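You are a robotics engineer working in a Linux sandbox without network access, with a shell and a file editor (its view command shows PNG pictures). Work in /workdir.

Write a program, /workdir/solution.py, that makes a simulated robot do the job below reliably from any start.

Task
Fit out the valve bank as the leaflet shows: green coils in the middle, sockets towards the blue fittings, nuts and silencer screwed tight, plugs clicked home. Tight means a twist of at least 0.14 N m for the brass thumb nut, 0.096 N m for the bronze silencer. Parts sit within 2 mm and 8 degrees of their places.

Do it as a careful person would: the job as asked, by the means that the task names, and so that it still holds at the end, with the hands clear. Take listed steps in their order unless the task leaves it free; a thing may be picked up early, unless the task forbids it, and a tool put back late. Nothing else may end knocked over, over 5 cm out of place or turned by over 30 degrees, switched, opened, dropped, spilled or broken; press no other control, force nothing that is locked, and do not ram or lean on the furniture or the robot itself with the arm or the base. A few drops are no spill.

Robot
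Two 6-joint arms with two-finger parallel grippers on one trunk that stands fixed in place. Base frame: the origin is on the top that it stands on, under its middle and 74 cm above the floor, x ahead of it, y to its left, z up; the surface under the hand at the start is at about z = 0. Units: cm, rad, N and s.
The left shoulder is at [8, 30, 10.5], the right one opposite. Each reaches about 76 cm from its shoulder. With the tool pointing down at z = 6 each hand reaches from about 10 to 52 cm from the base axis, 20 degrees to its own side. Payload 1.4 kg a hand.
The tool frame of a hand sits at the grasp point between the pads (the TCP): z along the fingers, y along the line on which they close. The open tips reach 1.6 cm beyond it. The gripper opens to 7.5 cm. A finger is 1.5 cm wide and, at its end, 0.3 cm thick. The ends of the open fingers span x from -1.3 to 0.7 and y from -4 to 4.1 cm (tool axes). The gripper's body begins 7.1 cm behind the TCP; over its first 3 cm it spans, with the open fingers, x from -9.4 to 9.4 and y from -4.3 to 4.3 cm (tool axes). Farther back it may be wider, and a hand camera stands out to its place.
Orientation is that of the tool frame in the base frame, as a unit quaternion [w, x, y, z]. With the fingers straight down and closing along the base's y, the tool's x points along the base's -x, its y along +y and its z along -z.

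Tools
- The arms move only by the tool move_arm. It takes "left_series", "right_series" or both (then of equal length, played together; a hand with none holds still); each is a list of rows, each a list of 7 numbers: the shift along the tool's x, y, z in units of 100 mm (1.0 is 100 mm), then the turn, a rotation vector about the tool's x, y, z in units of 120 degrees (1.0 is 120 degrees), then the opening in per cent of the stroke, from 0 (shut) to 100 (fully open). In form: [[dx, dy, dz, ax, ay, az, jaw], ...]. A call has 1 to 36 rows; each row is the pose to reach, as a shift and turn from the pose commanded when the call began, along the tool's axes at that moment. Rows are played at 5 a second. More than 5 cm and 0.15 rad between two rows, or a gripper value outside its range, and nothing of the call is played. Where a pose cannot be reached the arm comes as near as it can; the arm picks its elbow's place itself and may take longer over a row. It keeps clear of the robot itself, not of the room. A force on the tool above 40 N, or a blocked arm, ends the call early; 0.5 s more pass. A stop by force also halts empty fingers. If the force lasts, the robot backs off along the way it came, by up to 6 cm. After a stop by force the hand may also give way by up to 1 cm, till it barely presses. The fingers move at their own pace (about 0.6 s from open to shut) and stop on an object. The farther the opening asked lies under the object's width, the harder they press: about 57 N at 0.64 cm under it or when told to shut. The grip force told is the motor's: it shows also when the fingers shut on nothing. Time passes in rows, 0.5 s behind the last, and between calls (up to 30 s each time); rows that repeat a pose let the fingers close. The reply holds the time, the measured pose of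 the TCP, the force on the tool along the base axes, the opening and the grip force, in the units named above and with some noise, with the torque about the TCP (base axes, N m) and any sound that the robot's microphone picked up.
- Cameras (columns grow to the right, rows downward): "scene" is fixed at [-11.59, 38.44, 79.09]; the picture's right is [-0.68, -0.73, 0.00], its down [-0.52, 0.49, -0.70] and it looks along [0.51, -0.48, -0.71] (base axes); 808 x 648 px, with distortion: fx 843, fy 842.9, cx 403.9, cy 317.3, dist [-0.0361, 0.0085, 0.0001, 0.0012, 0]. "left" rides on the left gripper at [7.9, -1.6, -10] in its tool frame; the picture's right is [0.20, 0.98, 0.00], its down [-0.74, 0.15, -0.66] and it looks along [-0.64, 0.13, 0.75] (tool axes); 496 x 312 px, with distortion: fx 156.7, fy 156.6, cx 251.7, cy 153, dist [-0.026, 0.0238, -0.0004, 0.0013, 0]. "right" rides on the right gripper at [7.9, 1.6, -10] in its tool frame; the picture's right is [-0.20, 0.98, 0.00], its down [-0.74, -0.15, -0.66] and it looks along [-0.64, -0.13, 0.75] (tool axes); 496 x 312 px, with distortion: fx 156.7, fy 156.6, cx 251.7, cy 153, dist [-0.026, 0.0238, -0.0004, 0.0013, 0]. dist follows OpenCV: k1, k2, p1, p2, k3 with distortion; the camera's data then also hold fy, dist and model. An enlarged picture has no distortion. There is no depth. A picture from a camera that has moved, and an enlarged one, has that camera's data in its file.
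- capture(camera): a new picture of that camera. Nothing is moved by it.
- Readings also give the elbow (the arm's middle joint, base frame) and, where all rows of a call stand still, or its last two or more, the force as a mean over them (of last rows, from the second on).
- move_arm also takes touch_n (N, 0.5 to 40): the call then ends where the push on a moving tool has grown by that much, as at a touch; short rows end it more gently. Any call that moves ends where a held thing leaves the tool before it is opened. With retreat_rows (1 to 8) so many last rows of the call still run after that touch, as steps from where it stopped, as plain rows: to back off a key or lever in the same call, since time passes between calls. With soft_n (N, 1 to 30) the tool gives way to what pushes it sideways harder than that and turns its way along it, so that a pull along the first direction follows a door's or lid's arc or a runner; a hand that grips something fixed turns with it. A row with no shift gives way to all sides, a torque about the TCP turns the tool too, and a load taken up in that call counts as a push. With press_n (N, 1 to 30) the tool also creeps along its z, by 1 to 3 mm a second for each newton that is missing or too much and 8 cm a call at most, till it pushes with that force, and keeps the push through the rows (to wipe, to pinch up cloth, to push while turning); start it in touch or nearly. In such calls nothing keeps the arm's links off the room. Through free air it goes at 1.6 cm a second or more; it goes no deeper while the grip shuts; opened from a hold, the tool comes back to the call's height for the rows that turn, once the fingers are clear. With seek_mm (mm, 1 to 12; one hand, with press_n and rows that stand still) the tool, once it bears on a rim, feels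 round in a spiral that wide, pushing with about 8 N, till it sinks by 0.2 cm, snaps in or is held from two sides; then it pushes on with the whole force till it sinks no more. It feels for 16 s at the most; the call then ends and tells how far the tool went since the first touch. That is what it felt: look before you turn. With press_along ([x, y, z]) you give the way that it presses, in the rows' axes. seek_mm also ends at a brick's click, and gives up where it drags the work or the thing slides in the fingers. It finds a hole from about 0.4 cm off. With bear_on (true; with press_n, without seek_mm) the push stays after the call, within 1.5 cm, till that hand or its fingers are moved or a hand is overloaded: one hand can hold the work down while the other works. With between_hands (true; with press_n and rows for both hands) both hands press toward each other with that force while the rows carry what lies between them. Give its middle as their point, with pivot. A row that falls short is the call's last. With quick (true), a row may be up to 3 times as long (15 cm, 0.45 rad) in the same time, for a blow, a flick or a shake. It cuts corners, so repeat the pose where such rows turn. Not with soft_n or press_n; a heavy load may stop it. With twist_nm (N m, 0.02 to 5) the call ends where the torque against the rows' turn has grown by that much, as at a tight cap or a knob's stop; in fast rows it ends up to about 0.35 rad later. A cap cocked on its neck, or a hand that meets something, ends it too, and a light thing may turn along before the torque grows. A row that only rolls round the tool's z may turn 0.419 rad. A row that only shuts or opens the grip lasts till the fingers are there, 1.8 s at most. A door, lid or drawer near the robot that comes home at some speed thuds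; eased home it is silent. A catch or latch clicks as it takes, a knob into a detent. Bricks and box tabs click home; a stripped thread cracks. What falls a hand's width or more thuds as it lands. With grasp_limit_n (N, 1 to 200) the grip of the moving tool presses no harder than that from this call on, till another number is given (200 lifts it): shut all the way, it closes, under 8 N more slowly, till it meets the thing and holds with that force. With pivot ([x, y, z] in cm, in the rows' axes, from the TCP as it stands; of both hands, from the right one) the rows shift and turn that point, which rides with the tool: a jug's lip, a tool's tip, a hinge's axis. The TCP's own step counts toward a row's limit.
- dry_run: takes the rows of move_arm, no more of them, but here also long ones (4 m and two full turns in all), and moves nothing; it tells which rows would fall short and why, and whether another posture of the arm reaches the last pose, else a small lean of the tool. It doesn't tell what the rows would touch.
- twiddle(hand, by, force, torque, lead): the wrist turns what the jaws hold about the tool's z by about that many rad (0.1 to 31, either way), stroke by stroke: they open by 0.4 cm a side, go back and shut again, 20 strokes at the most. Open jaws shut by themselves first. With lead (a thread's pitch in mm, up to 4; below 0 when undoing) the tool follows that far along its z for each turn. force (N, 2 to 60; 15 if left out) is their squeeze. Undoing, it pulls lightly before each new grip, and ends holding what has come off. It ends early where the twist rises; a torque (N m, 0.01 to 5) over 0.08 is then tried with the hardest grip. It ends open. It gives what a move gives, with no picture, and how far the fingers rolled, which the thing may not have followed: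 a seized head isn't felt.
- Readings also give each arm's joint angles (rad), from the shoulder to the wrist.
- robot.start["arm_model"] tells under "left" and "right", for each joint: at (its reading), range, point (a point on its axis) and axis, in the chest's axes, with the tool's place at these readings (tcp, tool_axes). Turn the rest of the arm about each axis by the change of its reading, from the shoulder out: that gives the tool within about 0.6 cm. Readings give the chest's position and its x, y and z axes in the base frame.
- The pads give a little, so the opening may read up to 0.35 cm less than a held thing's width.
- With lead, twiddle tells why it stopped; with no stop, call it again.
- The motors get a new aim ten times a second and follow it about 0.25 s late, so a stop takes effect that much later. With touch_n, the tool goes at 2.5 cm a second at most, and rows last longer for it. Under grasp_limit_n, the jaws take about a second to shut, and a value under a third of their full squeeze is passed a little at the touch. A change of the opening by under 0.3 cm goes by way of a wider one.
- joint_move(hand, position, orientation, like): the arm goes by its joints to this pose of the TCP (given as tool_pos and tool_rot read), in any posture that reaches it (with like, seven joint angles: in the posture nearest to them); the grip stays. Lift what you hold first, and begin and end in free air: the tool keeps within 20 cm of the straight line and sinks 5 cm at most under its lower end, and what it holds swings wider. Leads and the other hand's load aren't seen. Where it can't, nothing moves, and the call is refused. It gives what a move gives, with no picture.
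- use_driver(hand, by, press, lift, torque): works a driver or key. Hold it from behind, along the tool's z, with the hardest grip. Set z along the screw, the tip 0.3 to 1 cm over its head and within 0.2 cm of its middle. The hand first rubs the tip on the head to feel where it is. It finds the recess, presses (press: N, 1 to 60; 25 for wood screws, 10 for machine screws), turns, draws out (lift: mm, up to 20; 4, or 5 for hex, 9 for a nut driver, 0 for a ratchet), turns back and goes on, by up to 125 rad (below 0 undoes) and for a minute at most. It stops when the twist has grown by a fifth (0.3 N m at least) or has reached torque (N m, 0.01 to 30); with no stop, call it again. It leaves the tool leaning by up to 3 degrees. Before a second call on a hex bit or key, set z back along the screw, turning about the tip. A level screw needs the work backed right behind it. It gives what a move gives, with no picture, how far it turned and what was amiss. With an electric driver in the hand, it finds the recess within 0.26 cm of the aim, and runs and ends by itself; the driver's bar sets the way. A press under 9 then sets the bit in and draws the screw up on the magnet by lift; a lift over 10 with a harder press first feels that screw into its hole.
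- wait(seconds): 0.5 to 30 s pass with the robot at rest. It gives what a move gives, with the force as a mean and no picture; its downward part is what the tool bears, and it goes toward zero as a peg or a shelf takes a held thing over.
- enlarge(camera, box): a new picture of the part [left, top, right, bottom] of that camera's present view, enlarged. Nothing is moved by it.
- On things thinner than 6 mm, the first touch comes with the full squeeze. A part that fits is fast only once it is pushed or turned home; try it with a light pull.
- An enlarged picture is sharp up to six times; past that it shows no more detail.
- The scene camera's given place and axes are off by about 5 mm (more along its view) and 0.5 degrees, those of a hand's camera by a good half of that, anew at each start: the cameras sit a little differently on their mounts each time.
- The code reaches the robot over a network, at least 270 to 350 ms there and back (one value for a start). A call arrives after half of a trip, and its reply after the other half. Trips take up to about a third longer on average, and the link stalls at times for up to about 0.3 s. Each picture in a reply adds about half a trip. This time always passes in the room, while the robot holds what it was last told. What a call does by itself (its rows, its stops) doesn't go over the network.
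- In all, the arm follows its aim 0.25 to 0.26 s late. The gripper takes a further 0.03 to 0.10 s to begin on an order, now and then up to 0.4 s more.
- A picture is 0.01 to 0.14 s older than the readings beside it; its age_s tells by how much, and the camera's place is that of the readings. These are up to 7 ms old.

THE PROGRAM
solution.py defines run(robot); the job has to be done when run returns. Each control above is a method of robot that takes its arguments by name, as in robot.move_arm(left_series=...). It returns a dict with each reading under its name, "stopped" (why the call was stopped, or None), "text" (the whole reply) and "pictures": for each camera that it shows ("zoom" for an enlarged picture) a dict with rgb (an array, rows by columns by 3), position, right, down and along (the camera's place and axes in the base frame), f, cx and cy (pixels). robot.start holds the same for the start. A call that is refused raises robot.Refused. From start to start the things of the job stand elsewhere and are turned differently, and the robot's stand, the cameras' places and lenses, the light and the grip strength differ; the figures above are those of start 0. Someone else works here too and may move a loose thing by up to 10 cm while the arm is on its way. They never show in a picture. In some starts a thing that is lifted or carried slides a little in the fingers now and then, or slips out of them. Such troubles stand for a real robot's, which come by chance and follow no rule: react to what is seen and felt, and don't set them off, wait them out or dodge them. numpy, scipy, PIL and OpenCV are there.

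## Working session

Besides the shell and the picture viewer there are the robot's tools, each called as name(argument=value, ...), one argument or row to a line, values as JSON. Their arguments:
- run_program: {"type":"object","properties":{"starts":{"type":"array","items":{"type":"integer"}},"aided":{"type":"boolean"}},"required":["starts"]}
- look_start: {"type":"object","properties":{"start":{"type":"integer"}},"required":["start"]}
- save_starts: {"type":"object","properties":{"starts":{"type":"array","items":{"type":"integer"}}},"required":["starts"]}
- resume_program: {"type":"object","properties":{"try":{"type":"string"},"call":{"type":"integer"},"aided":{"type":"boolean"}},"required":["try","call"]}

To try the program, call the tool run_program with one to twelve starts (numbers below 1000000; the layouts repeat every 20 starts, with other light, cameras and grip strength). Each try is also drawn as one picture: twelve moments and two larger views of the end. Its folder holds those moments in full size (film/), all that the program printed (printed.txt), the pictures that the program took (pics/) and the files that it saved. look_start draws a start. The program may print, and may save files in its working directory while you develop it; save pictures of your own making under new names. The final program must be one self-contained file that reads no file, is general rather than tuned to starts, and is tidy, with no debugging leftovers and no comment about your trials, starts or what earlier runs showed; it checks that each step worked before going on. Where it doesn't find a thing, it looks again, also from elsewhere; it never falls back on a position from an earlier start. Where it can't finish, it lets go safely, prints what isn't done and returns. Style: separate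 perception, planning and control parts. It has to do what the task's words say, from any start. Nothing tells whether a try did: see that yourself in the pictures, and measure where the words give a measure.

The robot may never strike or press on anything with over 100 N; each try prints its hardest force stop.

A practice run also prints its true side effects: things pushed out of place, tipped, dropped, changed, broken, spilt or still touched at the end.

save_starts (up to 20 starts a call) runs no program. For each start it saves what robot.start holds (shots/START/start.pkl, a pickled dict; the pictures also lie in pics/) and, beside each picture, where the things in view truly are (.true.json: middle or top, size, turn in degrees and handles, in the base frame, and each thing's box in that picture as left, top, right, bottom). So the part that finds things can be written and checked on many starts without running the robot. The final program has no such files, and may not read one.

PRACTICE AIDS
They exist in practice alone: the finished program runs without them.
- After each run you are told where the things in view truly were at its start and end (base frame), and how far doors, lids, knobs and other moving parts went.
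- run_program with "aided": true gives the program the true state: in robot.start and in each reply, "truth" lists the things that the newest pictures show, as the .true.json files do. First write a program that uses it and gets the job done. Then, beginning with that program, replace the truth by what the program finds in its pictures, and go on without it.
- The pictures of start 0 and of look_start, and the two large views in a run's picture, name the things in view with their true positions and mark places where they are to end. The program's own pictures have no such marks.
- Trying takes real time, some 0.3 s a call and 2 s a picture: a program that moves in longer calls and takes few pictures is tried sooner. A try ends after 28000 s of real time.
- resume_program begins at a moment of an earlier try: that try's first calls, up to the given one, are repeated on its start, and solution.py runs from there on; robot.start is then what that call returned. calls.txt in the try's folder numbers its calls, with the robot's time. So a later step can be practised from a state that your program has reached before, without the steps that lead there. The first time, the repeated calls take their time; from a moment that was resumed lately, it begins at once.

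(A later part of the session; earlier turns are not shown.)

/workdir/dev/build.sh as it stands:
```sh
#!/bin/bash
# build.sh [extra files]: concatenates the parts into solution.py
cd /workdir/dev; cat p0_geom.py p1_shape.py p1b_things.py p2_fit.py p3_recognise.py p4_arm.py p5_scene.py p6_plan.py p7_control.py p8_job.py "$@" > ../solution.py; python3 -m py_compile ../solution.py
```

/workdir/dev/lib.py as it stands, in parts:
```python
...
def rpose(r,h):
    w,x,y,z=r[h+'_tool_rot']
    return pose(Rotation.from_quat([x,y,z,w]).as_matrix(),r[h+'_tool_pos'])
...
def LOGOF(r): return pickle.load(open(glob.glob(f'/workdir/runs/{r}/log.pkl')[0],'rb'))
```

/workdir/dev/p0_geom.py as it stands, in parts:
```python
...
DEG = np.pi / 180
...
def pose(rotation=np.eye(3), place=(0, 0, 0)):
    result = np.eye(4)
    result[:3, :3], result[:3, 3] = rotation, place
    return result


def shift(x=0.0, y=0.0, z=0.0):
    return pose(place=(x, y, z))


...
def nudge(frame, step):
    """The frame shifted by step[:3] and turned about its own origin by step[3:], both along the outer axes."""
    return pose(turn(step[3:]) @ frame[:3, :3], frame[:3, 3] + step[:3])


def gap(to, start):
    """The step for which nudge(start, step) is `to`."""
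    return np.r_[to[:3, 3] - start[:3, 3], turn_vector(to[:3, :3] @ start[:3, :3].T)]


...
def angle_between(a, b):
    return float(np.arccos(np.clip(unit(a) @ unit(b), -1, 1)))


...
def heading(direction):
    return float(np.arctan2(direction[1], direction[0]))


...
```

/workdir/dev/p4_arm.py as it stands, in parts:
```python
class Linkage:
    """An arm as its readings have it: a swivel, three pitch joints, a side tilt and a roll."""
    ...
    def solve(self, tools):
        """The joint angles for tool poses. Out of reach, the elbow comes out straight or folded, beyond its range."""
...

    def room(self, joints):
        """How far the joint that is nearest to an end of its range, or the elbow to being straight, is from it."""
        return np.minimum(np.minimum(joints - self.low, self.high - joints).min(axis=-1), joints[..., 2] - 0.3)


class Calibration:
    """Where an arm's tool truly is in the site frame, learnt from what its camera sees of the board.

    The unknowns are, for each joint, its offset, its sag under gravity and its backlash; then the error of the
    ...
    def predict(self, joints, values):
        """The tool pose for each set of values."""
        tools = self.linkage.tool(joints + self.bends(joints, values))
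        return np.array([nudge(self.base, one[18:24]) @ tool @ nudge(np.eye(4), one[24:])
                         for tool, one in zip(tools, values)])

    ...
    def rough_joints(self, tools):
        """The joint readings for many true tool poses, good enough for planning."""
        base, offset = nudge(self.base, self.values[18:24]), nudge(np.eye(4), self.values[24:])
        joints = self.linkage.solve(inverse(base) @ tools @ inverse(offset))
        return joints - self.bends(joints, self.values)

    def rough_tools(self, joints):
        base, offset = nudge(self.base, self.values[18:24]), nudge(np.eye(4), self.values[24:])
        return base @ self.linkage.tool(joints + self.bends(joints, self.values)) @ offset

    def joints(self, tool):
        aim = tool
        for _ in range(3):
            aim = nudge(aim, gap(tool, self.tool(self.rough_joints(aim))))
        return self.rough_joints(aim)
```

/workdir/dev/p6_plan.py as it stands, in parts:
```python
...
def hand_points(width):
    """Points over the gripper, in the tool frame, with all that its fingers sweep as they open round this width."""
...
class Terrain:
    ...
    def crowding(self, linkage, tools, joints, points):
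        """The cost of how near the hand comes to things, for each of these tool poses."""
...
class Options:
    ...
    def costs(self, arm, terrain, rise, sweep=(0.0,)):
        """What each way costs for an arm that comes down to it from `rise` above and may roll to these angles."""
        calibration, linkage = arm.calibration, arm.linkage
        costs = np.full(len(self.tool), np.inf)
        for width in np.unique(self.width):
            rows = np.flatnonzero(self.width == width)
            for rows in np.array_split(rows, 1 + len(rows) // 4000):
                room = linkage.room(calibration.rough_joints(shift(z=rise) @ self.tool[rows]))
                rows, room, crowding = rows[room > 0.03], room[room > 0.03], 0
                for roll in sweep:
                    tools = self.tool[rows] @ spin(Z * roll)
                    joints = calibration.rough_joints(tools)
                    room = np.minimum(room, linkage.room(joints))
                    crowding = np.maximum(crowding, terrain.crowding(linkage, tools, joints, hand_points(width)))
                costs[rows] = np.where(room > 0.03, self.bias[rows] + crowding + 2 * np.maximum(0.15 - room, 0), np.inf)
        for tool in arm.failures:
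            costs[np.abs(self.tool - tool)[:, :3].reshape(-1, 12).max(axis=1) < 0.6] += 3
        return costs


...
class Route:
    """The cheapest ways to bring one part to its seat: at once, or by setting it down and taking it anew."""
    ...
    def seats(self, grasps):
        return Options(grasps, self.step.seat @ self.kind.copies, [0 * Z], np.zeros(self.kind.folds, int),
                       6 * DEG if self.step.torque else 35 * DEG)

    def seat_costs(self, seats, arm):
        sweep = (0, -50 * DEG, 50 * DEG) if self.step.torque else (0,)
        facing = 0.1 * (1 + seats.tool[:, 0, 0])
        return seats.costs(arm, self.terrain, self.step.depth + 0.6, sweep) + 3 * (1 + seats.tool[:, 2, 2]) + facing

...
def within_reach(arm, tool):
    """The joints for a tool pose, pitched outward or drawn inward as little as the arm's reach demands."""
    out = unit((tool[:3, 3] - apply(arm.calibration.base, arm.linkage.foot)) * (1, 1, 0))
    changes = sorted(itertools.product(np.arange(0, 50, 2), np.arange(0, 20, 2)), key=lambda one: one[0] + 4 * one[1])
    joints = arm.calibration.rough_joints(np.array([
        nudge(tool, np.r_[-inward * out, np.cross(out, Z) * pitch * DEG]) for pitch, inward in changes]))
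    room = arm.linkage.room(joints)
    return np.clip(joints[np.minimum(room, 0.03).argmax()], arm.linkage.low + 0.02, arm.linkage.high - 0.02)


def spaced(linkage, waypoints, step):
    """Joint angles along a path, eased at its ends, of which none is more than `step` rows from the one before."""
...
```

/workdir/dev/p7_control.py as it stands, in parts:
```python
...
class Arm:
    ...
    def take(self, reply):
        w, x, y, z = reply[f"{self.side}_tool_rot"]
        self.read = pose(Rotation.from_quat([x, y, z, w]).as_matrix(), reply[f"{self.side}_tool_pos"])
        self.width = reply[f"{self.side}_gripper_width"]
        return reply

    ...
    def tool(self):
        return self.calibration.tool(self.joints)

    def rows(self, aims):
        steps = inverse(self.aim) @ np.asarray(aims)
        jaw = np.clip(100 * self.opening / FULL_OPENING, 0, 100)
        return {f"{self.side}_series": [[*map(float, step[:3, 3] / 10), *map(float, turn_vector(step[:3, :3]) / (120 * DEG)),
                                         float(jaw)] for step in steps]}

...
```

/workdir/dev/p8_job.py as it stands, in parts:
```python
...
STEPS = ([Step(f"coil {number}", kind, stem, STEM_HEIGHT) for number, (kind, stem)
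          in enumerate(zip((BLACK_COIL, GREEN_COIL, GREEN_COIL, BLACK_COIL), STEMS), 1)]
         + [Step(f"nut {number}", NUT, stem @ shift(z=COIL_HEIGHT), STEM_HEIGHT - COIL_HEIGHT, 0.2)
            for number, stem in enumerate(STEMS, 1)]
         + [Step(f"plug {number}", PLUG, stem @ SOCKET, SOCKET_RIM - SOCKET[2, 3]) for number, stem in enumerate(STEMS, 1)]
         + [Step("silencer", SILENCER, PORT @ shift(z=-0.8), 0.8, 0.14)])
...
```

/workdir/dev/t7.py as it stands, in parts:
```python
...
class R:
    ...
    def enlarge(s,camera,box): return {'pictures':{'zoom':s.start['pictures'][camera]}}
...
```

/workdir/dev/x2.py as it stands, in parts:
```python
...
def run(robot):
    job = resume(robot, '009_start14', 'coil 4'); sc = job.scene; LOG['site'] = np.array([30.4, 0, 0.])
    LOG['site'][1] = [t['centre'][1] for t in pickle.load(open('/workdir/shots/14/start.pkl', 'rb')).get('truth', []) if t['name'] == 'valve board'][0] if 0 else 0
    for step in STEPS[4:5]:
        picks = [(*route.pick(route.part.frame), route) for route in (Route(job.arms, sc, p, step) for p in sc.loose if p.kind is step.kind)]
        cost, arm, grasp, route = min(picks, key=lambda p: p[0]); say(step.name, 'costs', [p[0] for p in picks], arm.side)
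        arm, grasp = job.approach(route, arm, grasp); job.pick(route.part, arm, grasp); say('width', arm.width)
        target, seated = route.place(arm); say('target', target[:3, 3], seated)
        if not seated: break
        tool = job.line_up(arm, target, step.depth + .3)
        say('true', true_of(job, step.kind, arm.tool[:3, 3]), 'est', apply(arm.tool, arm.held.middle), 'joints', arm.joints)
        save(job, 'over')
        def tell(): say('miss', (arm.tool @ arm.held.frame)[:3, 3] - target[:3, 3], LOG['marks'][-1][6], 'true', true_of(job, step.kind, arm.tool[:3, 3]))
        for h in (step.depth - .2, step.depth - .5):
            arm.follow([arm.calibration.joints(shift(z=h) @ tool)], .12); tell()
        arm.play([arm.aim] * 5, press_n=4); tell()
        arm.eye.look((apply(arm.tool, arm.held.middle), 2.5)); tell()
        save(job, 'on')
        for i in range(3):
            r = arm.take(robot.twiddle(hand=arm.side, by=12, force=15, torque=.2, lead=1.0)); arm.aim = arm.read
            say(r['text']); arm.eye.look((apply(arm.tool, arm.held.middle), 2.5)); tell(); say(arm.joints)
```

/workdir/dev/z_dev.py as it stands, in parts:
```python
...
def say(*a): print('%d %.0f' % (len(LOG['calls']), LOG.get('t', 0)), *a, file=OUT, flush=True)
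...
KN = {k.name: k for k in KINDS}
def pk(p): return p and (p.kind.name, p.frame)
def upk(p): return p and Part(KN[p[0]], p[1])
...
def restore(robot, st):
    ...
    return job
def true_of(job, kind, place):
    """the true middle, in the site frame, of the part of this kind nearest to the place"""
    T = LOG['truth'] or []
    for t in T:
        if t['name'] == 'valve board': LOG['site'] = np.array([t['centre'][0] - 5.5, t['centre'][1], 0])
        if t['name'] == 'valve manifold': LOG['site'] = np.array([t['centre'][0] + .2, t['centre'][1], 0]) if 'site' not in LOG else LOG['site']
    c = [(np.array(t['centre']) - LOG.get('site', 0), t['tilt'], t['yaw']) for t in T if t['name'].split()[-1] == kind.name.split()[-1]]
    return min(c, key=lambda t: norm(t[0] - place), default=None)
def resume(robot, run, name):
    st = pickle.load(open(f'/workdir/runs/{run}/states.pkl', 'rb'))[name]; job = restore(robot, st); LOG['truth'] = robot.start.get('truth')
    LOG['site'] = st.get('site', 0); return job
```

```bash
cd /workdir/dev; ls ../runs/010_start14/film; cat > t9.py <<'EOF'
from lib import *
L=LOGOF('010_start14');st=pickle.load(open('../runs/009_start14/states.pkl','rb'))['coil 4']
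lk=Linkage(st['start'],'left');print(lk.low,lk.high,lk.lengths,lk.tip, np.array(st['start']['arm_model']['left']['range']))
print(L['calls'][0][2]['text'][650:])
print(L['marks'][0][3])
import re
for r in glob.glob('../runs/00[5-9]*/log.pkl'):
    try: D=pickle.load(open(r,'rb'))
    except Exception as e: continue
    if isinstance(D,dict):
        for n,k,x in D['calls']:
            for l in x['text'].split('\n'):
                if 'allow' in l: print(r[8:20],l,x.get(l[:5].strip()+'_joint angles'))
EOF
python3 t9.py | head -60; python3 -c "
import cv2,glob
f=sorted(glob.glob('/workdir/runs/010_start14/film/*'));cv2.imwrite('/workdir/v/a.png',cv2.imread(f[-1]))"
```

```text
00_0s.png
01_19s.png
02_31s.png
03_52s.png
04_71s.png
05_87s.png
06_98s.png
07_122s.png
08_150s.png
09_177s.png
10_198s.png
11_233s.png
[-3.02 -1.54 -0.21 -1.3  -1.54 -2.06] [2.58 2.06 2.81 1.78 1.54 2.06] [ 2.   26.41 25.22  7.4 ] [ 4.4   0.   16.63] [[-2.58  3.02]
 [-1.54  2.06]
 [ 0.    0.  ]
 [ 0.03  3.05]
 [-1.54  1.54]
 [ 0.03  3.11]
 [-2.06  2.06]]
ut the tool's z of: [0.175, -0.175]
chest position: [0.02, -0.02, 10.51]
chest axes: [[1.0, 0.0, 0.0], [0.0, 1.0, 0.0], [0.0, 0.0, 1.0]]
[[-0.85  0.65  0.83  1.58  0.02 -0.87]
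 [-0.85  0.64  0.79  1.61  0.02 -0.87]
 [-0.84  0.66  0.69  1.69  0.02 -0.89]
 [-0.81  0.67  0.67  1.68  0.02 -0.98]
 [-0.77  0.69  0.64  1.68  0.02 -1.08]
 [-0.73  0.7   0.62  1.68  0.02 -1.17]
 [-0.7   0.72  0.59  1.67  0.02 -1.27]
 [-0.66  0.73  0.57  1.67  0.02 -1.36]
 [-0.63  0.75  0.55  1.67  0.02 -1.46]
 [-0.59  0.76  0.52  1.66  0.02 -1.55]
 [-0.56  0.78  0.5   1.66  0.02 -1.65]
 [-0.52  0.79  0.47  1.65  0.02 -1.74]
 [-0.51  0.85  0.45  1.67  0.02 -1.77]
 [-0.51  0.92  0.43  1.68  0.01 -1.78]
 [-0.51  0.96  0.4   1.7   0.01 -1.78]
 [-0.5   0.97  0.39  1.72  0.04 -1.75]
 [-0.52  0.95  0.42  1.68 -0.01 -1.79]
 [-0.5   0.96  0.4   1.71  0.02 -1.76]
 [-0.52  0.95  0.41  1.69  0.   -1.78]
 [-0.51  0.96  0.4   1.7   0.01 -1.78]]
009_start9/l right joints allow a turn about the tool's z of: [2.094, -2.094] [-0.433, 0.009, 0.0, 1.415, 1.477, 1.573, 0.0]
009_start9/l left joints allow a turn about the tool's z of: [2.967, -1.396] [0.625, -0.051, 0.0, 1.696, 1.491, 1.564, 0.63]
009_start9/l left joints allow a turn about the tool's z of: [2.443, -1.745] [0.372, 0.286, 0.0, 1.351, 1.477, 1.567, 0.333]
009_start9/l left joints allow a turn about the tool's z of: [2.094, -2.094] [0.017, 0.084, 0.0, 1.471, 1.487, 1.574, -0.024]
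009_start9/l left joints allow a turn about the tool's z of: [2.094, -0.524] [0.546, -0.67, 0.0, 2.075, 1.499, 1.515, 0.515]
009_start9/l left joints allow a turn about the tool's z of: [2.094, -2.269] [-0.426, -0.031, 0.0, 1.464, 1.473, 1.569, -0.033]
009_start9/l right joints allow a turn about the tool's z of: [1.222, -2.967] [0.792, 0.087, 0.0, 1.545, 1.499, 1.569, 0.791]
009_start9/l right joints allow a turn about the tool's z of: [1.571, -2.618] [0.513, 0.386, 0.0, 1.22, 1.504, 1.583, 0.44]
009_start9/l right joints allow a turn about the tool's z of: [1.92, -2.269] [0.187, 0.099, 0.0, 1.449, 1.492, 1.588, 0.115]
009_start9/l right joints allow a turn about the tool's z of: [0.698, -2.793] [0.853, -0.412, 0.0, 1.963, 1.485, 1.571, 0.78]
009_start9/l right joints allow a turn about the tool's z of: [2.269, -2.094] [-0.45, -0.023, 0.0, 1.454, 1.471, 1.585, -0.089]
009_start9/l left joints allow a turn about the tool's z of: [4.189, 0.0] [-0.009, 0.367, 0.0, 1.614, 1.182, 1.56, 1.927]
009_start8/l right joints allow a turn about the tool's z of: [2.094, -2.094] [-0.435, 0.007, 0.0, 1.422, 1.47, 1.571, -0.002]
009_start8/l left joints allow a turn about the tool's z of: [2.618, -1.571] [0.522, 0.183, 0.0, 1.442, 1.48, 1.555, 0.494]
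009_start8/l left joints allow a turn about the tool's z of: [2.443, -1.745] [0.307, 0.412, 0.0, 1.168, 1.47, 1.58, 0.323]
009_start8/l left joints allow a turn about the tool's z of: [2.094, -2.094] [0.01, 0.258, 0.0, 1.262, 1.492, 1.587, 0.031]
009_start8/l left joints allow a turn about the tool's z of: [2.094, -0.873] [0.417, -0.391, 0.0, 1.946, 1.484, 1.574, 0.438]
009_start8/l left joints allow a turn about the tool's z of: [2.094, -2.269] [-0.503, -0.094, 0.0, 1.531, 1.484, 1.59, -0.016]
009_start8/l right joints allow a turn about the tool's z of: [1.396, -2.793] [0.625, 0.211, 0.0, 1.4, 1.487, 1.566, 0.654]
009_start8/l right joints allow a turn about the tool's z of: [1.571, -2.618] [0.433, 0.463, 0.0, 1.086, 1.461, 1.566, 0.475]
009_start8/l right joints allow a turn about the tool's z of: [1.92, -2.269] [0.148, 0.264, 0.0, 1.253, 1.494, 1.564, 0.197]
009_start8/l right joints allow a turn about the tool's z of: [0.873, -2.618] [0.675, -0.218, 0.0, 1.838, 1.499, 1.562, 0.721]
009_start8/l right joints allow a turn about the tool's z of: [2.094, -2.094] [-0.445, -0.054, 0.0, 1.48, 1.484, 1.562, 0.009]
009_start8/l left joints allow a turn about the tool's z of: [2.094, -2.094] [0.058, 0.63, 0.0, 1.218, 1.349, 1.587, 0.063]
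009_start14/ right joints allow a turn about the tool's z of: [2.094, -2.094] [-0.436, 0.007, 0.0, 1.417, 1.471, 1.571, -0.002]
009_start14/ left joints allow a turn about the tool's z of: [2.793, -1.396] [0.565, 0.101, 0.0, 1.543, 1.499, 1.566, 0.592]
009_start14/ left joints allow a turn about the tool's z of: [2.443, -1.745] [0.335, 0.438, 0.0, 1.121, 1.468, 1.569, 0.358]
009_start14/ left joints allow a turn about the tool's z of: [2.094, -2.094] [0.017, 0.223, 0.0, 1.292, 1.482, 1.569, 0.047]
009_start14/ left joints allow a turn about the tool's z of: [2.269, -1.047] [0.511, -0.391, 0.0, 1.93, 1.496, 1.562, 0.541]
009_start14/ left joints allow a turn about the tool's z of: [2.094, -2.094] [-0.461, 0.035, 0.0, 1.365, 1.475, 1.559, -0.021]
```

View /workdir/v/a.png

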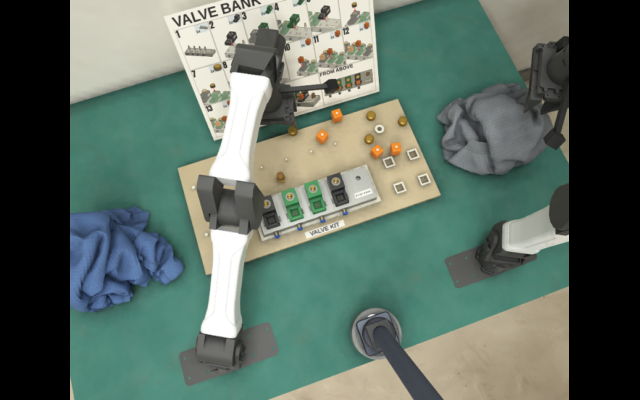

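```bash
cd /workdir/dev; tail -1 ../runs/010_start14/calls.txt; cat > x3.py <<'EOF'
@dev
def run(robot):
    job = resume(robot, '009_start14', 'coil 4'); arm = job.arms[0]; arm.take(robot.start); arm.opening = 3.27
    old = pickle.load(open('/workdir/runs/010_start14/log.pkl', 'rb'))['marks'][0][3][-1]; arm.aim = arm.linkage.tool(old)
    say(arm.calibration.values[:18])
    def tell(r): say(arm.joints, 'aim', arm.linkage.solve(arm.aim), r['left_wrist_force'], r['left_ft_torque'])
    def play(q):
        q0 = arm.linkage.solve(arm.aim); aims = arm.linkage.tool(spaced(arm.linkage, [q0, q], .7)); r = arm.take(robot.move_arm(**arm.rows(aims))); arm.aim = aims[-1]; tell(r)
    tell(arm.take(robot.wait(seconds=2)))
    robot.enlarge(camera='scene', box=[280, 20, 680, 340]); robot.capture(camera='left')
    for d in ([0, 0, 0, -.15, 0, 0], [0, 0, 0, 0, 0, 0], [0, -.1, 0, 0, 0, 0], [0, -.2, .2, 0, 0, 0], [0, -.1, 0, 0, 0, .8], [0, 0, 0, 0, 0, 0]): play(old + d)
EOF
./build.sh z_dev.py x3.py
```

```text
140 233.0 s move_arm
```

resume_program(
  try="010_start14",
  call=140,
)

```text
start 14: the program ran to its end; ended at 250 s after 9 calls; force stops 0; side effects: none; picture: runs/011_start14/film.png
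truly, at the start (base frame, cm): black valve coil middle [29.9, 21.0, 3.0], turned -90.0 degrees; green valve coil middle [29.9, 27.5, 3.0], turned -90.0 degrees; green valve coil middle [41.4, 21.0, 3.0], turned -90.0 degrees; black valve coil middle [40.1, 27.0, 3.0], turned -125.0 degrees; brass thumb nut middle [48.6, 1.9, 2.2], turned -28.0 degrees; brass thumb nut middle [40.8, -14.3, 2.2], turned 105.0 degrees; brass thumb nut middle [42.5, -23.5, 2.2], turned -7.0 degrees; brass thumb nut middle [46.3, -16.9, 2.2], turned -154.0 degrees; orange indicator plug middle [44.3, -3.9, 3.2], turned 36.0 degrees; orange indicator plug middle [48.3, -8.9, 3.2], turned 92.0 degrees; orange indicator plug middle [36.0, -18.7, 3.2], turned 77.0 degrees; orange indicator plug middle [36.7, -14.4, 3.2], turned 18.0 degrees; bronze silencer middle [38.1, 8.1, 3.3], turned -123.0 degrees; grey work shirt middle [33.8, -42.1, 4.6], its own corners (two of the hem, then the upper outer ends) [[43.3, -46.3, 0.2], [40.4, -44.5, 0.2], [43.5, -38.2, 3.1], [43.3, -39.4, 0.4]], the middle of its top edge [28.0, -39.9, 8.0], 12% lying open; blue work shirt middle [32.6, 48.8, 4.4], its own corners (two of the hem, then the upper outer ends) [[23.3, 48.0, 0.3], [33.6, 50.5, 0.2], [24.5, 36.4, 1.2], [25.8, 54.7, 0.1]], the middle of its top edge [43.4, 45.6, 0.5], 12% lying open; valve board middle [35.9, 2.5, 1.4], turned -90.0 degrees
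truly, at the end (base frame, cm): black valve coil middle [30.6, 12.9, 5.5], turned -91.0 degrees; green valve coil middle [30.6, 7.7, 5.5], turned -91.0 degrees; green valve coil middle [30.6, 2.5, 5.5], turned -91.0 degrees; black valve coil middle [30.6, -2.7, 5.5], turned -91.0 degrees; brass thumb nut middle [48.6, 1.9, 2.2], turned -28.0 degrees; brass thumb nut middle [40.8, -14.3, 2.2], turned 105.0 degrees; brass thumb nut middle [42.5, -23.5, 2.2], turned -7.0 degrees; brass thumb nut middle [46.3, -16.9, 2.2], turned -154.0 degrees; orange indicator plug middle [44.3, -3.9, 3.2], turned 36.0 degrees; orange indicator plug middle [48.3, -8.9, 3.2], turned 92.0 degrees; orange indicator plug middle [36.0, -18.7, 3.2], turned 77.0 degrees; orange indicator plug middle [36.7, -14.4, 3.2], turned 18.0 degrees; bronze silencer middle [38.1, 8.1, 3.3], turned -123.0 degrees; valve leaflet middle [62.5, -0.9, 13.3], turned -91.0 degrees; valve board middle [35.9, 2.5, 1.4], turned -90.0 degrees; grey work shirt middle [33.8, -42.1, 4.6], its own corners (two of the hem, then the upper outer ends) [[43.3, -46.3, 0.2], [40.4, -44.5, 0.2], [43.5, -38.2, 3.1], [43.3, -39.4, 0.4]], the middle of its top edge [28.0, -39.9, 8.0], 12% lying open
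```

```bash
cd /workdir/dev; cut -c1-250 ../runs/011_start14/log.txt; ls ../runs/011_start14/pics; cp ../runs/011_start14/pics/*zoom*.png ../v/a.png 2>/dev/null || cp $(ls ../runs/011_start14/pics/*.png | tail -2 | head -1) ../v/a.png
```

```text
0 0 [ 0.02 -0.01  0.    0.08 -0.    0.02  0.   -0.01 -0.   -0.01 -0.   -0.    0.    0.   -0.   -0.   -0.   -0.  ]
1 236 [-0.51  0.95  0.4   1.61  0.02 -1.77] aim [-0.51  0.96  0.4   1.7   0.01 -1.78] [2.7, -1.1, -0.7] [-0.22, -0.47, -0.01]
4 239 [-0.51  0.95  0.39  1.55  0.02 -1.78] aim [-0.51  0.96  0.4   1.55  0.01 -1.78] [-7.7, 4.6, -2.2] [0.01, -0.04, 0.01]
5 240 [-0.51  0.94  0.41  1.61  0.01 -1.78] aim [-0.51  0.96  0.4   1.7   0.01 -1.78] [-6.3, 3.7, -3.6] [-0.26, -0.41, 0.05]
6 242 [-0.51  0.85  0.41  1.63  0.02 -1.78] aim [-0.51  0.86  0.4   1.7   0.01 -1.78] [-7.0, 3.7, -5.3] [-0.21, -0.39, 0.03]
7 244 [-0.51  0.76  0.6   1.67  0.02 -1.77] aim [-0.51  0.76  0.6   1.7   0.01 -1.78] [0.6, 0.4, -0.1] [-0.09, -0.21, -0.02]
8 247 [-0.51  0.85  0.39  1.62  0.02 -0.98] aim [-0.51  0.86  0.4   1.7   0.01 -0.98] [1.7, -0.9, -0.4] [-0.2, -0.33, 0.05]
9 250 [-0.51  0.95  0.4   1.61  0.02 -1.77] aim [-0.51  0.96  0.4   1.7   0.01 -1.78] [1.8, -1.7, 0.4] [-0.24, -0.43, -0.04]
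9 250 cpu 0.06153700499999998
173_zoom.json
173_zoom.png
174_left.json
174_left.png
```

View /workdir/v/a.png

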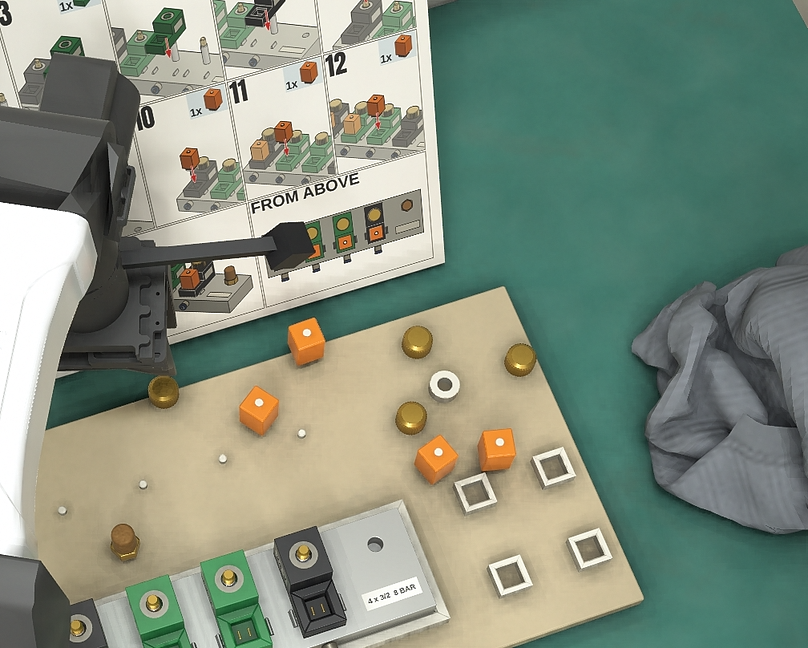

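```bash
cd /workdir/dev; cat > x3.py <<'EOF'
@dev
def run(robot):
    job = resume(robot, '009_start14', 'coil 4'); arm = job.arms[0]; arm.take(robot.start); arm.opening = 3.27
    old = pickle.load(open('/workdir/runs/010_start14/log.pkl', 'rb'))['marks'][0][3][-1]; arm.aim = arm.linkage.tool(old)
    def tell(r): say(arm.joints, 'aim', arm.linkage.solve(arm.aim), r['left_wrist_force'], r['left_ft_torque'], arm.read[:3, 3])
    def play(q):
        q0 = arm.linkage.solve(arm.aim); aims = arm.linkage.tool(spaced(arm.linkage, [q0, np.array(q)], .9)); say('   dry', robot.dry_run(**arm.rows(aims[-1:]))['text'][:300])
        r = arm.take(robot.move_arm(**arm.rows(aims))); arm.aim = aims[-1]; tell(r)
    for q in ([-.5, .6, .4, 1.5, 0, -1.], [-.5, .6, .4, 1.75, 0, -1.], [-.5, .5, .7, 1.75, 0, -1.], [-.5, .3, .9, 1.75, 0, -1.], [-.5, .1, 1.2, 1.75, 0, -1.], [-.5, -.2, 1.6, 1.75, 0, -1.], [-.2, -.2, 1.2, 1.75, 0, 0], [-.2, 0, .7, 1.75, 0, 0], [-.2, 0, .4, 1.75, 0, 0], [-.2, 0, .4, 1.6, 0, 0]): play(q)
    arm = job.arms[1]; arm.take(robot.start); arm.aim = arm.read
    def tell(r): say(arm.joints, 'aim', arm.linkage.solve(arm.aim), r['right_wrist_force'], r['right_ft_torque'], arm.read[:3, 3])
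    for q in ([0, 0, 1.2, 1.75, 0, 0], [0, .3, .7, 1.75, 0, 0], [0, .5, .4, 1.75, 0, 0]): play(q)
EOF
./build.sh z_dev.py x3.py
```

```text
(no output)
```

resume_program(
  try="010_start14",
  call=140,
)

```text
start 14: the program ran to its end; ended at 265 s after 26 calls; force stops 0; side effects: none; picture: runs/012_start14/film.png
truly, at the start (base frame, cm): black valve coil middle [29.9, 21.0, 3.0], turned -90.0 degrees; green valve coil middle [29.9, 27.5, 3.0], turned -90.0 degrees; green valve coil middle [41.4, 21.0, 3.0], turned -90.0 degrees; black valve coil middle [40.1, 27.0, 3.0], turned -125.0 degrees; brass thumb nut middle [48.6, 1.9, 2.2], turned -28.0 degrees; brass thumb nut middle [40.8, -14.3, 2.2], turned 105.0 degrees; brass thumb nut middle [42.5, -23.5, 2.2], turned -7.0 degrees; brass thumb nut middle [46.3, -16.9, 2.2], turned -154.0 degrees; orange indicator plug middle [44.3, -3.9, 3.2], turned 36.0 degrees; orange indicator plug middle [48.3, -8.9, 3.2], turned 92.0 degrees; orange indicator plug middle [36.0, -18.7, 3.2], turned 77.0 degrees; orange indicator plug middle [36.7, -14.4, 3.2], turned 18.0 degrees; bronze silencer middle [38.1, 8.1, 3.3], turned -123.0 degrees; grey work shirt middle [33.8, -42.1, 4.6], its own corners (two of the hem, then the upper outer ends) [[43.3, -46.3, 0.2], [40.4, -44.5, 0.2], [43.5, -38.2, 3.1], [43.3, -39.4, 0.4]], the middle of its top edge [28.0, -39.9, 8.0], 12% lying open; blue work shirt middle [32.6, 48.8, 4.4], its own corners (two of the hem, then the upper outer ends) [[23.3, 48.0, 0.3], [33.6, 50.5, 0.2], [24.5, 36.4, 1.2], [25.8, 54.7, 0.1]], the middle of its top edge [43.4, 45.6, 0.5], 12% lying open; valve board middle [35.9, 2.5, 1.4], turned -90.0 degrees
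truly, at the end (base frame, cm): black valve coil middle [30.6, 12.9, 5.5], turned -91.0 degrees; green valve coil middle [30.6, 7.7, 5.5], turned -91.0 degrees; green valve coil middle [30.6, 2.5, 5.5], turned -91.0 degrees; black valve coil middle [30.6, -2.7, 5.5], turned -91.0 degrees; brass thumb nut middle [48.6, 1.9, 2.2], turned -28.0 degrees; brass thumb nut middle [40.8, -14.3, 2.2], turned 105.0 degrees; brass thumb nut middle [42.5, -23.5, 2.2], turned -7.0 degrees; brass thumb nut middle [46.3, -16.9, 2.2], turned -154.0 degrees; orange indicator plug middle [44.3, -3.9, 3.2], turned 36.0 degrees; orange indicator plug middle [48.3, -8.9, 3.2], turned 92.0 degrees; orange indicator plug middle [36.0, -18.7, 3.2], turned 77.0 degrees; orange indicator plug middle [36.7, -14.4, 3.2], turned 18.0 degrees; bronze silencer middle [38.1, 8.1, 3.3], turned -123.0 degrees; grey work shirt middle [33.8, -42.1, 4.6], its own corners (two of the hem, then the upper outer ends) [[43.3, -46.3, 0.2], [40.4, -44.5, 0.2], [43.5, -38.2, 3.1], [43.3, -39.4, 0.4]], the middle of its top edge [28.0, -39.9, 8.0], 12% lying open; valve leaflet middle [62.5, -0.9, 13.3], turned -91.0 degrees; valve board middle [35.9, 2.5, 1.4], turned -90.0 degrees
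```

```bash
cd /workdir/dev; cut -c1-350 ../runs/012_start14/log.txt
```

```text
1 0    dry every row is in reach
2 236 [-0.5   0.6   0.39  1.51  0.   -1.  ] aim [-0.5  0.6  0.4  1.5  0.  -1. ] [-7.1, 3.1, -7.1] [-0.09, -0.07, -0.03] [48.44  2.33 25.35]
3 236    dry every row is in reach
4 238 [-0.5   0.59  0.41  1.66  0.01 -1.  ] aim [-0.5   0.6   0.4   1.75 -0.   -1.  ] [7.3, -4.1, 3.4] [-0.21, -0.34, 0.05] [45.39  4.12 23.98]
5 238    dry every row is in reach
6 241 [-0.5   0.5   0.7   1.7   0.01 -1.  ] aim [-0.5   0.5   0.7   1.75  0.   -1.  ] [-8.5, 4.4, -8.1] [-0.17, -0.36, 0.07] [40.67  6.79 18.96]
7 241    dry every row is in reach
8 243 [-0.5   0.3   0.89  1.72  0.01 -1.  ] aim [-0.5   0.3   0.9   1.75  0.   -1.  ] [6.1, -3.9, 4.3] [-0.05, -0.1, 0.0] [36.16  9.15 21.12]
9 243    dry every row is in reach
10 245 [-0.5   0.1   1.2   1.73  0.01 -1.  ] aim [-0.5   0.1   1.2   1.75  0.   -1.  ] [2.7, -2.9, 3.1] [0.0, 0.0, 0.04] [29.76 12.65 19.39]
11 245    dry every row is in reach
12 247 [-0.5  -0.2   1.59  1.75  0.01 -1.  ] aim [-0.5  -0.2   1.6   1.75 -0.   -1.  ] [1.0, -1.3, 0.7] [-0.02, 0.05, 0.02] [20.95 17.4  16.97]
13 247    dry every row is in reach
14 250 [-0.2  -0.2   1.21  1.75  0.01 -0.  ] aim [-0.2  -0.2   1.2   1.75 -0.   -0.  ] [-1.5, -1.3, -5.4] [-0.04, -0.09, 0.09] [28.5  25.38 26.  ]
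15 250    dry every row is in reach
16 253 [-0.19  0.    0.68  1.75  0.01  0.  ] aim [-0.2   0.    0.7   1.75 -0.   -0.  ] [-2.6, 0.2, -4.9] [-0.02, -0.12, -0.01] [35.73 24.11 35.3 ]
17 253    dry every row is in reach
18 255 [-0.19 -0.    0.4   1.75  0.02  0.  ] aim [-0.2   0.    0.4   1.75 -0.   -0.  ] [3.7, 1.7, 7.9] [0.03, 0.15, -0.08] [34.86 24.21 43.36]
19 255    dry every row is in reach
20 258 [-0.18 -0.01  0.4   1.6   0.02  0.  ] aim [-0.2  0.   0.4  1.6 -0.  -0. ] [2.6, -0.7, 8.2] [0.01, 0.15, 0.05] [37.1  23.98 46.21]
21 258    dry every row is in reach
22 260 [-0.01  0.01  1.19  1.75 -0.   -0.  ] aim [ 0.   -0.    1.2   1.75 -0.    0.  ] [-4.2, -0.1, -4.9] [0.03, -0.08, -0.01] [ 31.87 -30.11  21.61]
23 260    dry every row is in reach
24 263 [ 0.    0.3   0.7   1.75  0.   -0.  ] aim [ 0.    0.3   0.7   1.75 -0.    0.  ] [6.9, -1.7, 7.7] [0.0, 0.12, 0.1] [ 42.18 -30.05  25.5 ]
25 263    dry every row is in reach
26 265 [ 0.    0.51  0.38  1.76  0.   -0.  ] aim [ 0.    0.5   0.4   1.75 -0.    0.  ] [-7.0, -1.2, -5.9] [0.01, -0.06, 0.02] [ 47.95 -30.01  26.26]
26 265 cpu 0.05819797500000001
```

```bash
cd /workdir/dev; cat > t9.py <<'EOF'
from lib import *
st=pickle.load(open('../runs/009_start14/states.pkl','rb'))['coil 4']
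lk=Linkage(st['start'],'left');c=Calibration(lk,np.eye(4));vars(c).update(st['arms'][0]['cal'])
print(c.values[:6]/DEG,c.values[6:12]/DEG,c.values[12:18]/DEG,c.values[18:21],c.values[21:24]/DEG,c.values[24:27],c.values[27:]/DEG,c.base[:3,3])
true=shift(30.4,2.5)
for r in ('011','012'):
  for n,k,x in LOGOF(r+'_start14')['calls']:
    if n=='move_arm' and 'left_series' in k:
        R=rpose(x,'left');q=lk.solve(R);T=true@c.predict(q,c.values[None])[0];e=gap(T,R)
        print(q,'err',e[:3],e[3:]/DEG,'ik',lk.solve(T)[1:4],lk.solve(pose(T[:3,:3],R[:3,3]))[1:4],x['left_ft_torque'])
EOF
python3 t9.py; cp ../runs/011_start14/pics/174_left.png ../v/a.png
```

```text
[ 1.22 -0.34  0.27  4.71 -0.04  1.19] [ 0.   -0.61 -0.22 -0.44 -0.16 -0.01] [ 0.    0.   -0.   -0.16 -0.07 -0.  ] [ 1.66 -0.79 -0.32] [-0.27 -0.47 -0.02] [-0.11 -0.03  0.02] [-0.36 -0.28  0.07] [-30.6   -1.56   0.  ]
[-0.51  0.95  0.39  1.55  0.02 -1.78] err [ 0.09  1.02 -1.06] [ 3.29  4.77 -1.48] ik [1.17 0.   1.83] [1.15 0.   1.85] [0.01, -0.04, 0.01]
[-0.51  0.94  0.41  1.61  0.01 -1.78] err [ 0.09  1.05 -0.89] [ 3.21  4.75 -1.51] ik [1.17 0.   1.9 ] [1.16 0.   1.91] [-0.26, -0.41, 0.05]
[-0.51  0.85  0.41  1.63  0.02 -1.78] err [ 0.11  1.03 -1.06] [ 3.29  4.74 -1.47] ik [1.08 0.   1.91] [1.06 0.   1.92] [-0.21, -0.39, 0.03]
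[-0.51  0.76  0.6   1.67  0.02 -1.77] err [ 0.09  1.07 -0.72] [ 3.08  4.69 -1.53] ik [0.91 0.34 1.87] [1.05 0.03 2.03] [-0.09, -0.21, -0.02]
[-0.51  0.85  0.39  1.62  0.02 -0.98] err [ 0.16  1.05 -0.77] [ 3.36  4.39 -1.41] ik [1.07 0.   1.89] [1.06 0.   1.9 ] [-0.2, -0.33, 0.05]
[-0.51  0.95  0.4   1.61  0.02 -1.77] err [ 0.08  1.04 -0.91] [ 3.2   4.76 -1.5 ] ik [1.17 0.   1.89] [1.15 0.   1.9 ] [-0.24, -0.43, -0.04]
[-0.5   0.6   0.39  1.51  0.   -1.  ] err [ 0.31  0.94 -1.57] [ 3.72  4.45 -1.07] ik [0.83 0.   1.78] [0.81 0.   1.8 ] [-0.09, -0.07, -0.03]
[-0.5   0.59  0.41  1.66  0.01 -1.  ] err [ 0.21  1.01 -1.21] [ 3.53  4.4  -1.22] ik [0.82 0.   1.93] [0.8  0.   1.94] [-0.21, -0.34, 0.05]
[-0.5   0.5   0.7   1.7   0.01 -1.  ] err [ 0.14  1.07 -0.64] [ 3.19  4.35 -1.43] ik [0.61 0.55 1.84] [0.66 0.44 1.9 ] [-0.17, -0.36, 0.07]
[-0.5   0.3   0.89  1.72  0.01 -1.  ] err [ 0.14  1.11 -0.6 ] [ 3.16  4.27 -1.44] ik [0.38 0.79 1.83] [0.42 0.72 1.87] [-0.05, -0.1, 0.0]
[-0.5   0.1   1.2   1.73  0.01 -1.  ] err [ 0.16  1.14 -0.33] [ 2.93  4.17 -1.52] ik [0.17 1.14 1.82] [0.19 1.1  1.83] [0.0, 0.0, 0.04]
[-0.5  -0.2   1.59  1.75  0.01 -1.  ] err [ 0.29  1.13 -0.15] [ 2.63  3.88 -1.57] ik [-0.14  1.55  1.81] [-0.13  1.54  1.81] [-0.02, 0.05, 0.02]
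[-0.2  -0.2   1.21  1.75  0.01 -0.  ] err [-0.05  0.48 -0.74] [ 1.55  4.54 -1.35] ik [-0.15  1.18  1.8 ] [-0.12  1.13  1.84] [-0.04, -0.09, 0.09]
[-0.19  0.    0.68  1.75  0.01  0.  ] err [ 0.09  0.43 -1.38] [ 1.85  4.72 -1.05] ik [0.06 0.65 1.82] [0.14 0.47 1.92] [-0.02, -0.12, -0.01]
[-0.19 -0.    0.4   1.75  0.02  0.  ] err [ 0.38  0.4  -1.87] [ 2.    4.74 -0.71] ik [0.04 0.39 1.81] [0.22 0.   2.02] [0.03, 0.15, -0.08]
[-0.18 -0.01  0.4   1.6   0.02  0.  ] err [ 0.61  0.34 -2.12] [ 2.01  4.82 -0.52] ik [0.03 0.4  1.65] [0.21 0.   1.88] [0.01, 0.15, 0.05]
```

```bash
cd /workdir/dev; python3 - <<'EOF'
import re
def sub(f,a,b,n=1):
    s=open(f).read(); assert a in s,(f,a); open(f,'w').write(s.replace(a,b) if n==0 else s.replace(a,b,n))
sub('p4_arm.py','''        """How far the joint that is nearest to an end of its range, or the elbow to being straight, is from it."""
        return np.minimum(np.minimum(joints - self.low, self.high - joints).min(axis=-1), joints[..., 2] - 0.3)
''','''        """How far the joint that is nearest to an end of its range is from it."""
        return np.minimum(joints - self.low, self.high - joints).min(axis=-1)
''')
sub('p4_arm.py','''    def joints(self, tool):
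        aim = tool''','''    def room(self, joints):
        """How far the joints are from their stops, as they are read and as they truly stand, and the elbow from straight."""
        base, true = nudge(self.base, self.values[18:24]), self.linkage.tool(joints)
        true[..., :3, :3] = base[:3, :3].T @ self.rough_tools(joints)[..., :3, :3]
        return np.min([self.linkage.room(joints), self.linkage.room(self.linkage.solve(true)) + 0.05, joints[..., 2] - 0.3], axis=0)

    def joints(self, tool):
        aim = tool''')
sub('p6_plan.py','room = linkage.room(calibration','room = calibration.room(calibration')
sub('p6_plan.py','np.minimum(room, linkage.room(joints))','np.minimum(room, calibration.room(joints))')
sub('p6_plan.py','room = arm.linkage.room(joints)','room = arm.calibration.room(joints)')
EOF
cat > ed.py <<'EOF'
def sub(f,a,b,n=1):
    s=open(f).read(); assert a in s,(f,a); open(f,'w').write(s.replace(a,b) if n==0 else s.replace(a,b,n))
EOF
sed -i "s/LOG\['site'\] = np.array(\[30.4, 0, 0.\])/LOG['site'] = np.array([30.4, 2.5, 0.])/; /shots\/14/d" x2.py; ./build.sh z_dev.py x2.py
```

```text
(no output)
```

resume_program(
  try="009_start14",
  call=139,
  aided=true,
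)

```text
start 14: the program ran to its end; ended at 246 s after 9 calls; force stops 0; side effects: valve nut is still touched; picture: runs/013_start14/film.png
truly, at the start (base frame, cm): black valve coil middle [29.9, 21.0, 3.0], turned -90.0 degrees; green valve coil middle [29.9, 27.5, 3.0], turned -90.0 degrees; green valve coil middle [41.4, 21.0, 3.0], turned -90.0 degrees; black valve coil middle [40.1, 27.0, 3.0], turned -125.0 degrees; brass thumb nut middle [48.6, 1.9, 2.2], turned -28.0 degrees; brass thumb nut middle [40.8, -14.3, 2.2], turned 105.0 degrees; brass thumb nut middle [42.5, -23.5, 2.2], turned -7.0 degrees; brass thumb nut middle [46.3, -16.9, 2.2], turned -154.0 degrees; orange indicator plug middle [44.3, -3.9, 3.2], turned 36.0 degrees; orange indicator plug middle [48.3, -8.9, 3.2], turned 92.0 degrees; orange indicator plug middle [36.0, -18.7, 3.2], turned 77.0 degrees; orange indicator plug middle [36.7, -14.4, 3.2], turned 18.0 degrees; bronze silencer middle [38.1, 8.1, 3.3], turned -123.0 degrees; grey work shirt middle [33.8, -42.1, 4.6], its own corners (two of the hem, then the upper outer ends) [[43.3, -46.3, 0.2], [40.4, -44.5, 0.2], [43.5, -38.2, 3.1], [43.3, -39.4, 0.4]], the middle of its top edge [28.0, -39.9, 8.0], 12% lying open; blue work shirt middle [32.6, 48.8, 4.4], its own corners (two of the hem, then the upper outer ends) [[23.3, 48.0, 0.3], [33.6, 50.5, 0.2], [24.5, 36.4, 1.2], [25.8, 54.7, 0.1]], the middle of its top edge [43.4, 45.6, 0.5], 12% lying open; valve board middle [35.9, 2.5, 1.4], turned -90.0 degrees
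truly, at the end (base frame, cm): black valve coil middle [30.6, 12.9, 5.5], turned -91.0 degrees; green valve coil middle [30.6, 7.7, 5.5], turned -91.0 degrees; green valve coil middle [30.6, 2.5, 5.5], turned -91.0 degrees; black valve coil middle [30.6, -2.7, 5.5], turned -91.0 degrees; brass thumb nut middle [48.6, 1.9, 2.2], turned -28.0 degrees; brass thumb nut middle [40.8, -14.3, 2.2], turned 105.0 degrees; brass thumb nut middle [42.6, -23.4, 4.6], turned -8.0 degrees; brass thumb nut middle [46.3, -16.9, 2.2], turned -154.0 degrees; orange indicator plug middle [44.3, -3.9, 3.2], turned 36.0 degrees; orange indicator plug middle [48.3, -8.9, 3.2], turned 92.0 degrees; orange indicator plug middle [36.0, -18.7, 3.2], turned 77.0 degrees; orange indicator plug middle [36.7, -14.4, 3.2], turned 18.0 degrees; bronze silencer middle [38.1, 8.1, 3.3], turned -123.0 degrees; blue work shirt middle [32.6, 48.8, 4.4], its own corners (two of the hem, then the upper outer ends) [[23.3, 48.0, 0.3], [33.6, 50.5, 0.2], [24.5, 36.4, 1.2], [25.8, 54.7, 0.1]], the middle of its top edge [43.4, 45.6, 0.5], 12% lying open; grey work shirt middle [33.8, -42.1, 4.6], its own corners (two of the hem, then the upper outer ends) [[43.3, -46.3, 0.2], [40.4, -44.5, 0.2], [43.5, -38.2, 3.1], [43.3, -39.4, 0.4]], the middle of its top edge [28.0, -39.9, 8.0], 12% lying open; valve board middle [35.9, 2.5, 1.4], turned -90.0 degrees
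```

```bash
cd /workdir/dev; cut -c1-450 ../runs/013_start14/log.txt | grep -v '^right_\|^chest\|elbow'
```

```text
0 0 nut 1 costs [np.float64(1.5683773149904972), np.float64(1.8402348393570365), np.float64(1.516236530445118), np.float64(1.4212526441889777)] right
4 237 locate right True 0.85 349 [-0.05  0.01 -0.05] [-0.   -0.14  0.06] at [ 11.95 -25.94   6.33]
4 237 Closeup 0 nut True [ 12.12 -26.     2.19] tilt 0 [0.84 0.58 1.   0.  ] ('moved', array([ 0.03, -0.05, -0.01]), array([ 0.23,  0.22, -0.63]))
9 246 HeldCloseup 1 nut True [-0.17 -0.03  1.3 ] tilt 178 [0.69 0.8  0.97 0.01] ('moved', array([-0.19, -0.03,  0.18]), array([-0.08, -1.67, -0.  ]))
9 246 width 2.05
9 246 target [-16.7  -7.9   0. ] False
9 246 cpu 2.591708231
```

```bash
cd /workdir/dev; cat >> lib.py <<'EOF'
class NoRobot: pass
def offline(run,name):
    src=open('/workdir/dev/z_dev.py').read();g=globals();g['LOG']={}
    exec(src[src.index('def pk(p)'):src.index('def true_of')],g)
    return restore(NoRobot(),pickle.load(open(f'/workdir/runs/{run}/states.pkl','rb'))[name])
EOF
cat > t10.py <<'EOF'
from lib import *
job=offline('009_start14','coil 4');sc=job.scene
for step in STEPS[4:]:
    p=[p for p in sc.loose if p.kind is step.kind][0];r=Route(job.arms,sc,p,step);s=r.seats(r.grasps)
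    for arm in job.arms:
        c=r.seat_costs(s,arm);b=c.argmin();T=s.tool[b];q=arm.calibration.rough_joints(T)
        print(step.name,arm.side,len(c),np.isfinite(c).sum(),'%.2f'%c[b],T[:3,3],'yaw %.0f'%(heading(T[:3,0])/DEG),'tilt %.0f'%(angle_between(T[:3,2],-Z)/DEG),q,'room %.2f'%arm.calibration.room(q),'crowd',r.terrain.crowding(arm.linkage,T[None],q[None],hand_points(s.width[b])),'bias %.2f'%s.bias[b])
EOF
python3 t10.py
```

```text
nut 1 left 72 30 0.24 [ 1.72 10.4   9.01] yaw 180 tilt 0 [-0.53  0.23  1.45  1.38  0.01 -0.56] room 0.34 crowd [0.12] bias 0.12
nut 1 right 72 0 inf [ 1.72 10.4   8.81] yaw 180 tilt 0 [ 0.95  1.15  0.    1.97 -0.03  0.98] room -0.30 crowd [2.07] bias 0.00
nut 2 left 72 27 0.18 [1.72 5.2  8.81] yaw 180 tilt 0 [-0.66  0.35  1.31  1.4   0.01 -0.69] room 0.30 crowd [0.18] bias 0.00
nut 2 right 72 0 inf [1.72 5.2  8.81] yaw 180 tilt 0 [ 0.89  0.97  0.29  1.86 -0.03  0.92] room -0.20 crowd [0.18] bias 0.00
nut 3 left 72 30 0.18 [1.72 0.   8.81] yaw 180 tilt 0 [-0.76  0.48  1.11  1.46  0.01 -0.79] room 0.22 crowd [0.18] bias 0.00
nut 3 right 72 15 0.31 [1.72 0.   8.81] yaw 165 tilt 0 [ 0.8   0.64  0.88  1.6  -0.03  1.09] room 0.17 crowd [0.18] bias 0.00
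nut 4 left 72 0 inf [ 1.72 -5.2   8.81] yaw 180 tilt 0 [-0.85  0.65  0.85  1.56  0.01 -0.88] room 0.08 crowd [0.18] bias 0.00
nut 4 right 72 30 0.18 [ 1.72 -5.2   8.81] yaw 180 tilt 0 [ 0.73  0.52  1.07  1.53 -0.03  0.76] room 0.25 crowd [0.18] bias 0.00
plug 1 left 60 30 0.20 [-1.83 10.4   7.48] yaw 180 tilt 0 [-0.6   0.13  1.63  1.3   0.01 -0.62] room 0.43 crowd [0.2] bias 0.00
plug 1 right 60 17 0.59 [-1.73 10.4   7.8 ] yaw -0 tilt 15 [ 1.25  0.69  0.9   1.44  0.22 -1.86] room 0.20 crowd [0.15] bias 0.14
plug 2 left 60 27 0.18 [-1.83  5.2   7.48] yaw 180 tilt 0 [-0.72  0.25  1.49  1.32  0.01 -0.75] room 0.39 crowd [0.18] bias 0.00
plug 2 right 60 22 0.33 [-1.98  5.2   7.37] yaw 180 tilt 15 [1.03 0.61 0.97 1.41 0.19 1.05] room 0.37 crowd [0.21] bias 0.02
plug 3 left 60 27 0.18 [-1.83  0.    7.48] yaw 180 tilt 0 [-0.83  0.39  1.3   1.36  0.01 -0.86] room 0.33 crowd [0.18] bias 0.00
plug 3 right 60 24 0.18 [-1.83  0.    7.48] yaw 180 tilt 0 [ 0.88  0.58  1.03  1.51 -0.03  0.91] room 0.27 crowd [0.18] bias 0.00
plug 4 left 60 27 0.42 [-1.49 -5.2   8.13] yaw 180 tilt 0 [-0.91  0.56  1.03  1.47  0.01 -0.93] room 0.19 crowd [0.14] bias 0.24
plug 4 right 60 25 0.38 [-1.49 -5.2   8.13] yaw 180 tilt 0 [ 0.78  0.42  1.24  1.46 -0.03  0.82] room 0.32 crowd [0.14] bias 0.24
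silencer left 72 0 inf [  1.7  -10.59   6.68] yaw 180 tilt 0 [-0.92  0.89  0.53  1.64  0.01 -0.95] room -0.16 crowd [0.] bias 0.00
silencer right 72 30 0.11 [  1.7  -10.59   6.68] yaw 180 tilt 0 [ 0.62  0.39  1.35  1.38 -0.03  0.65] room 0.39 crowd [0.] bias 0.00
```

```bash
cd /workdir/dev; sed -i 's/STEPS\[4:5\]/STEPS[7:8]/' x2.py; ./build.sh z_dev.py x2.py
```

```text
(no output)
```

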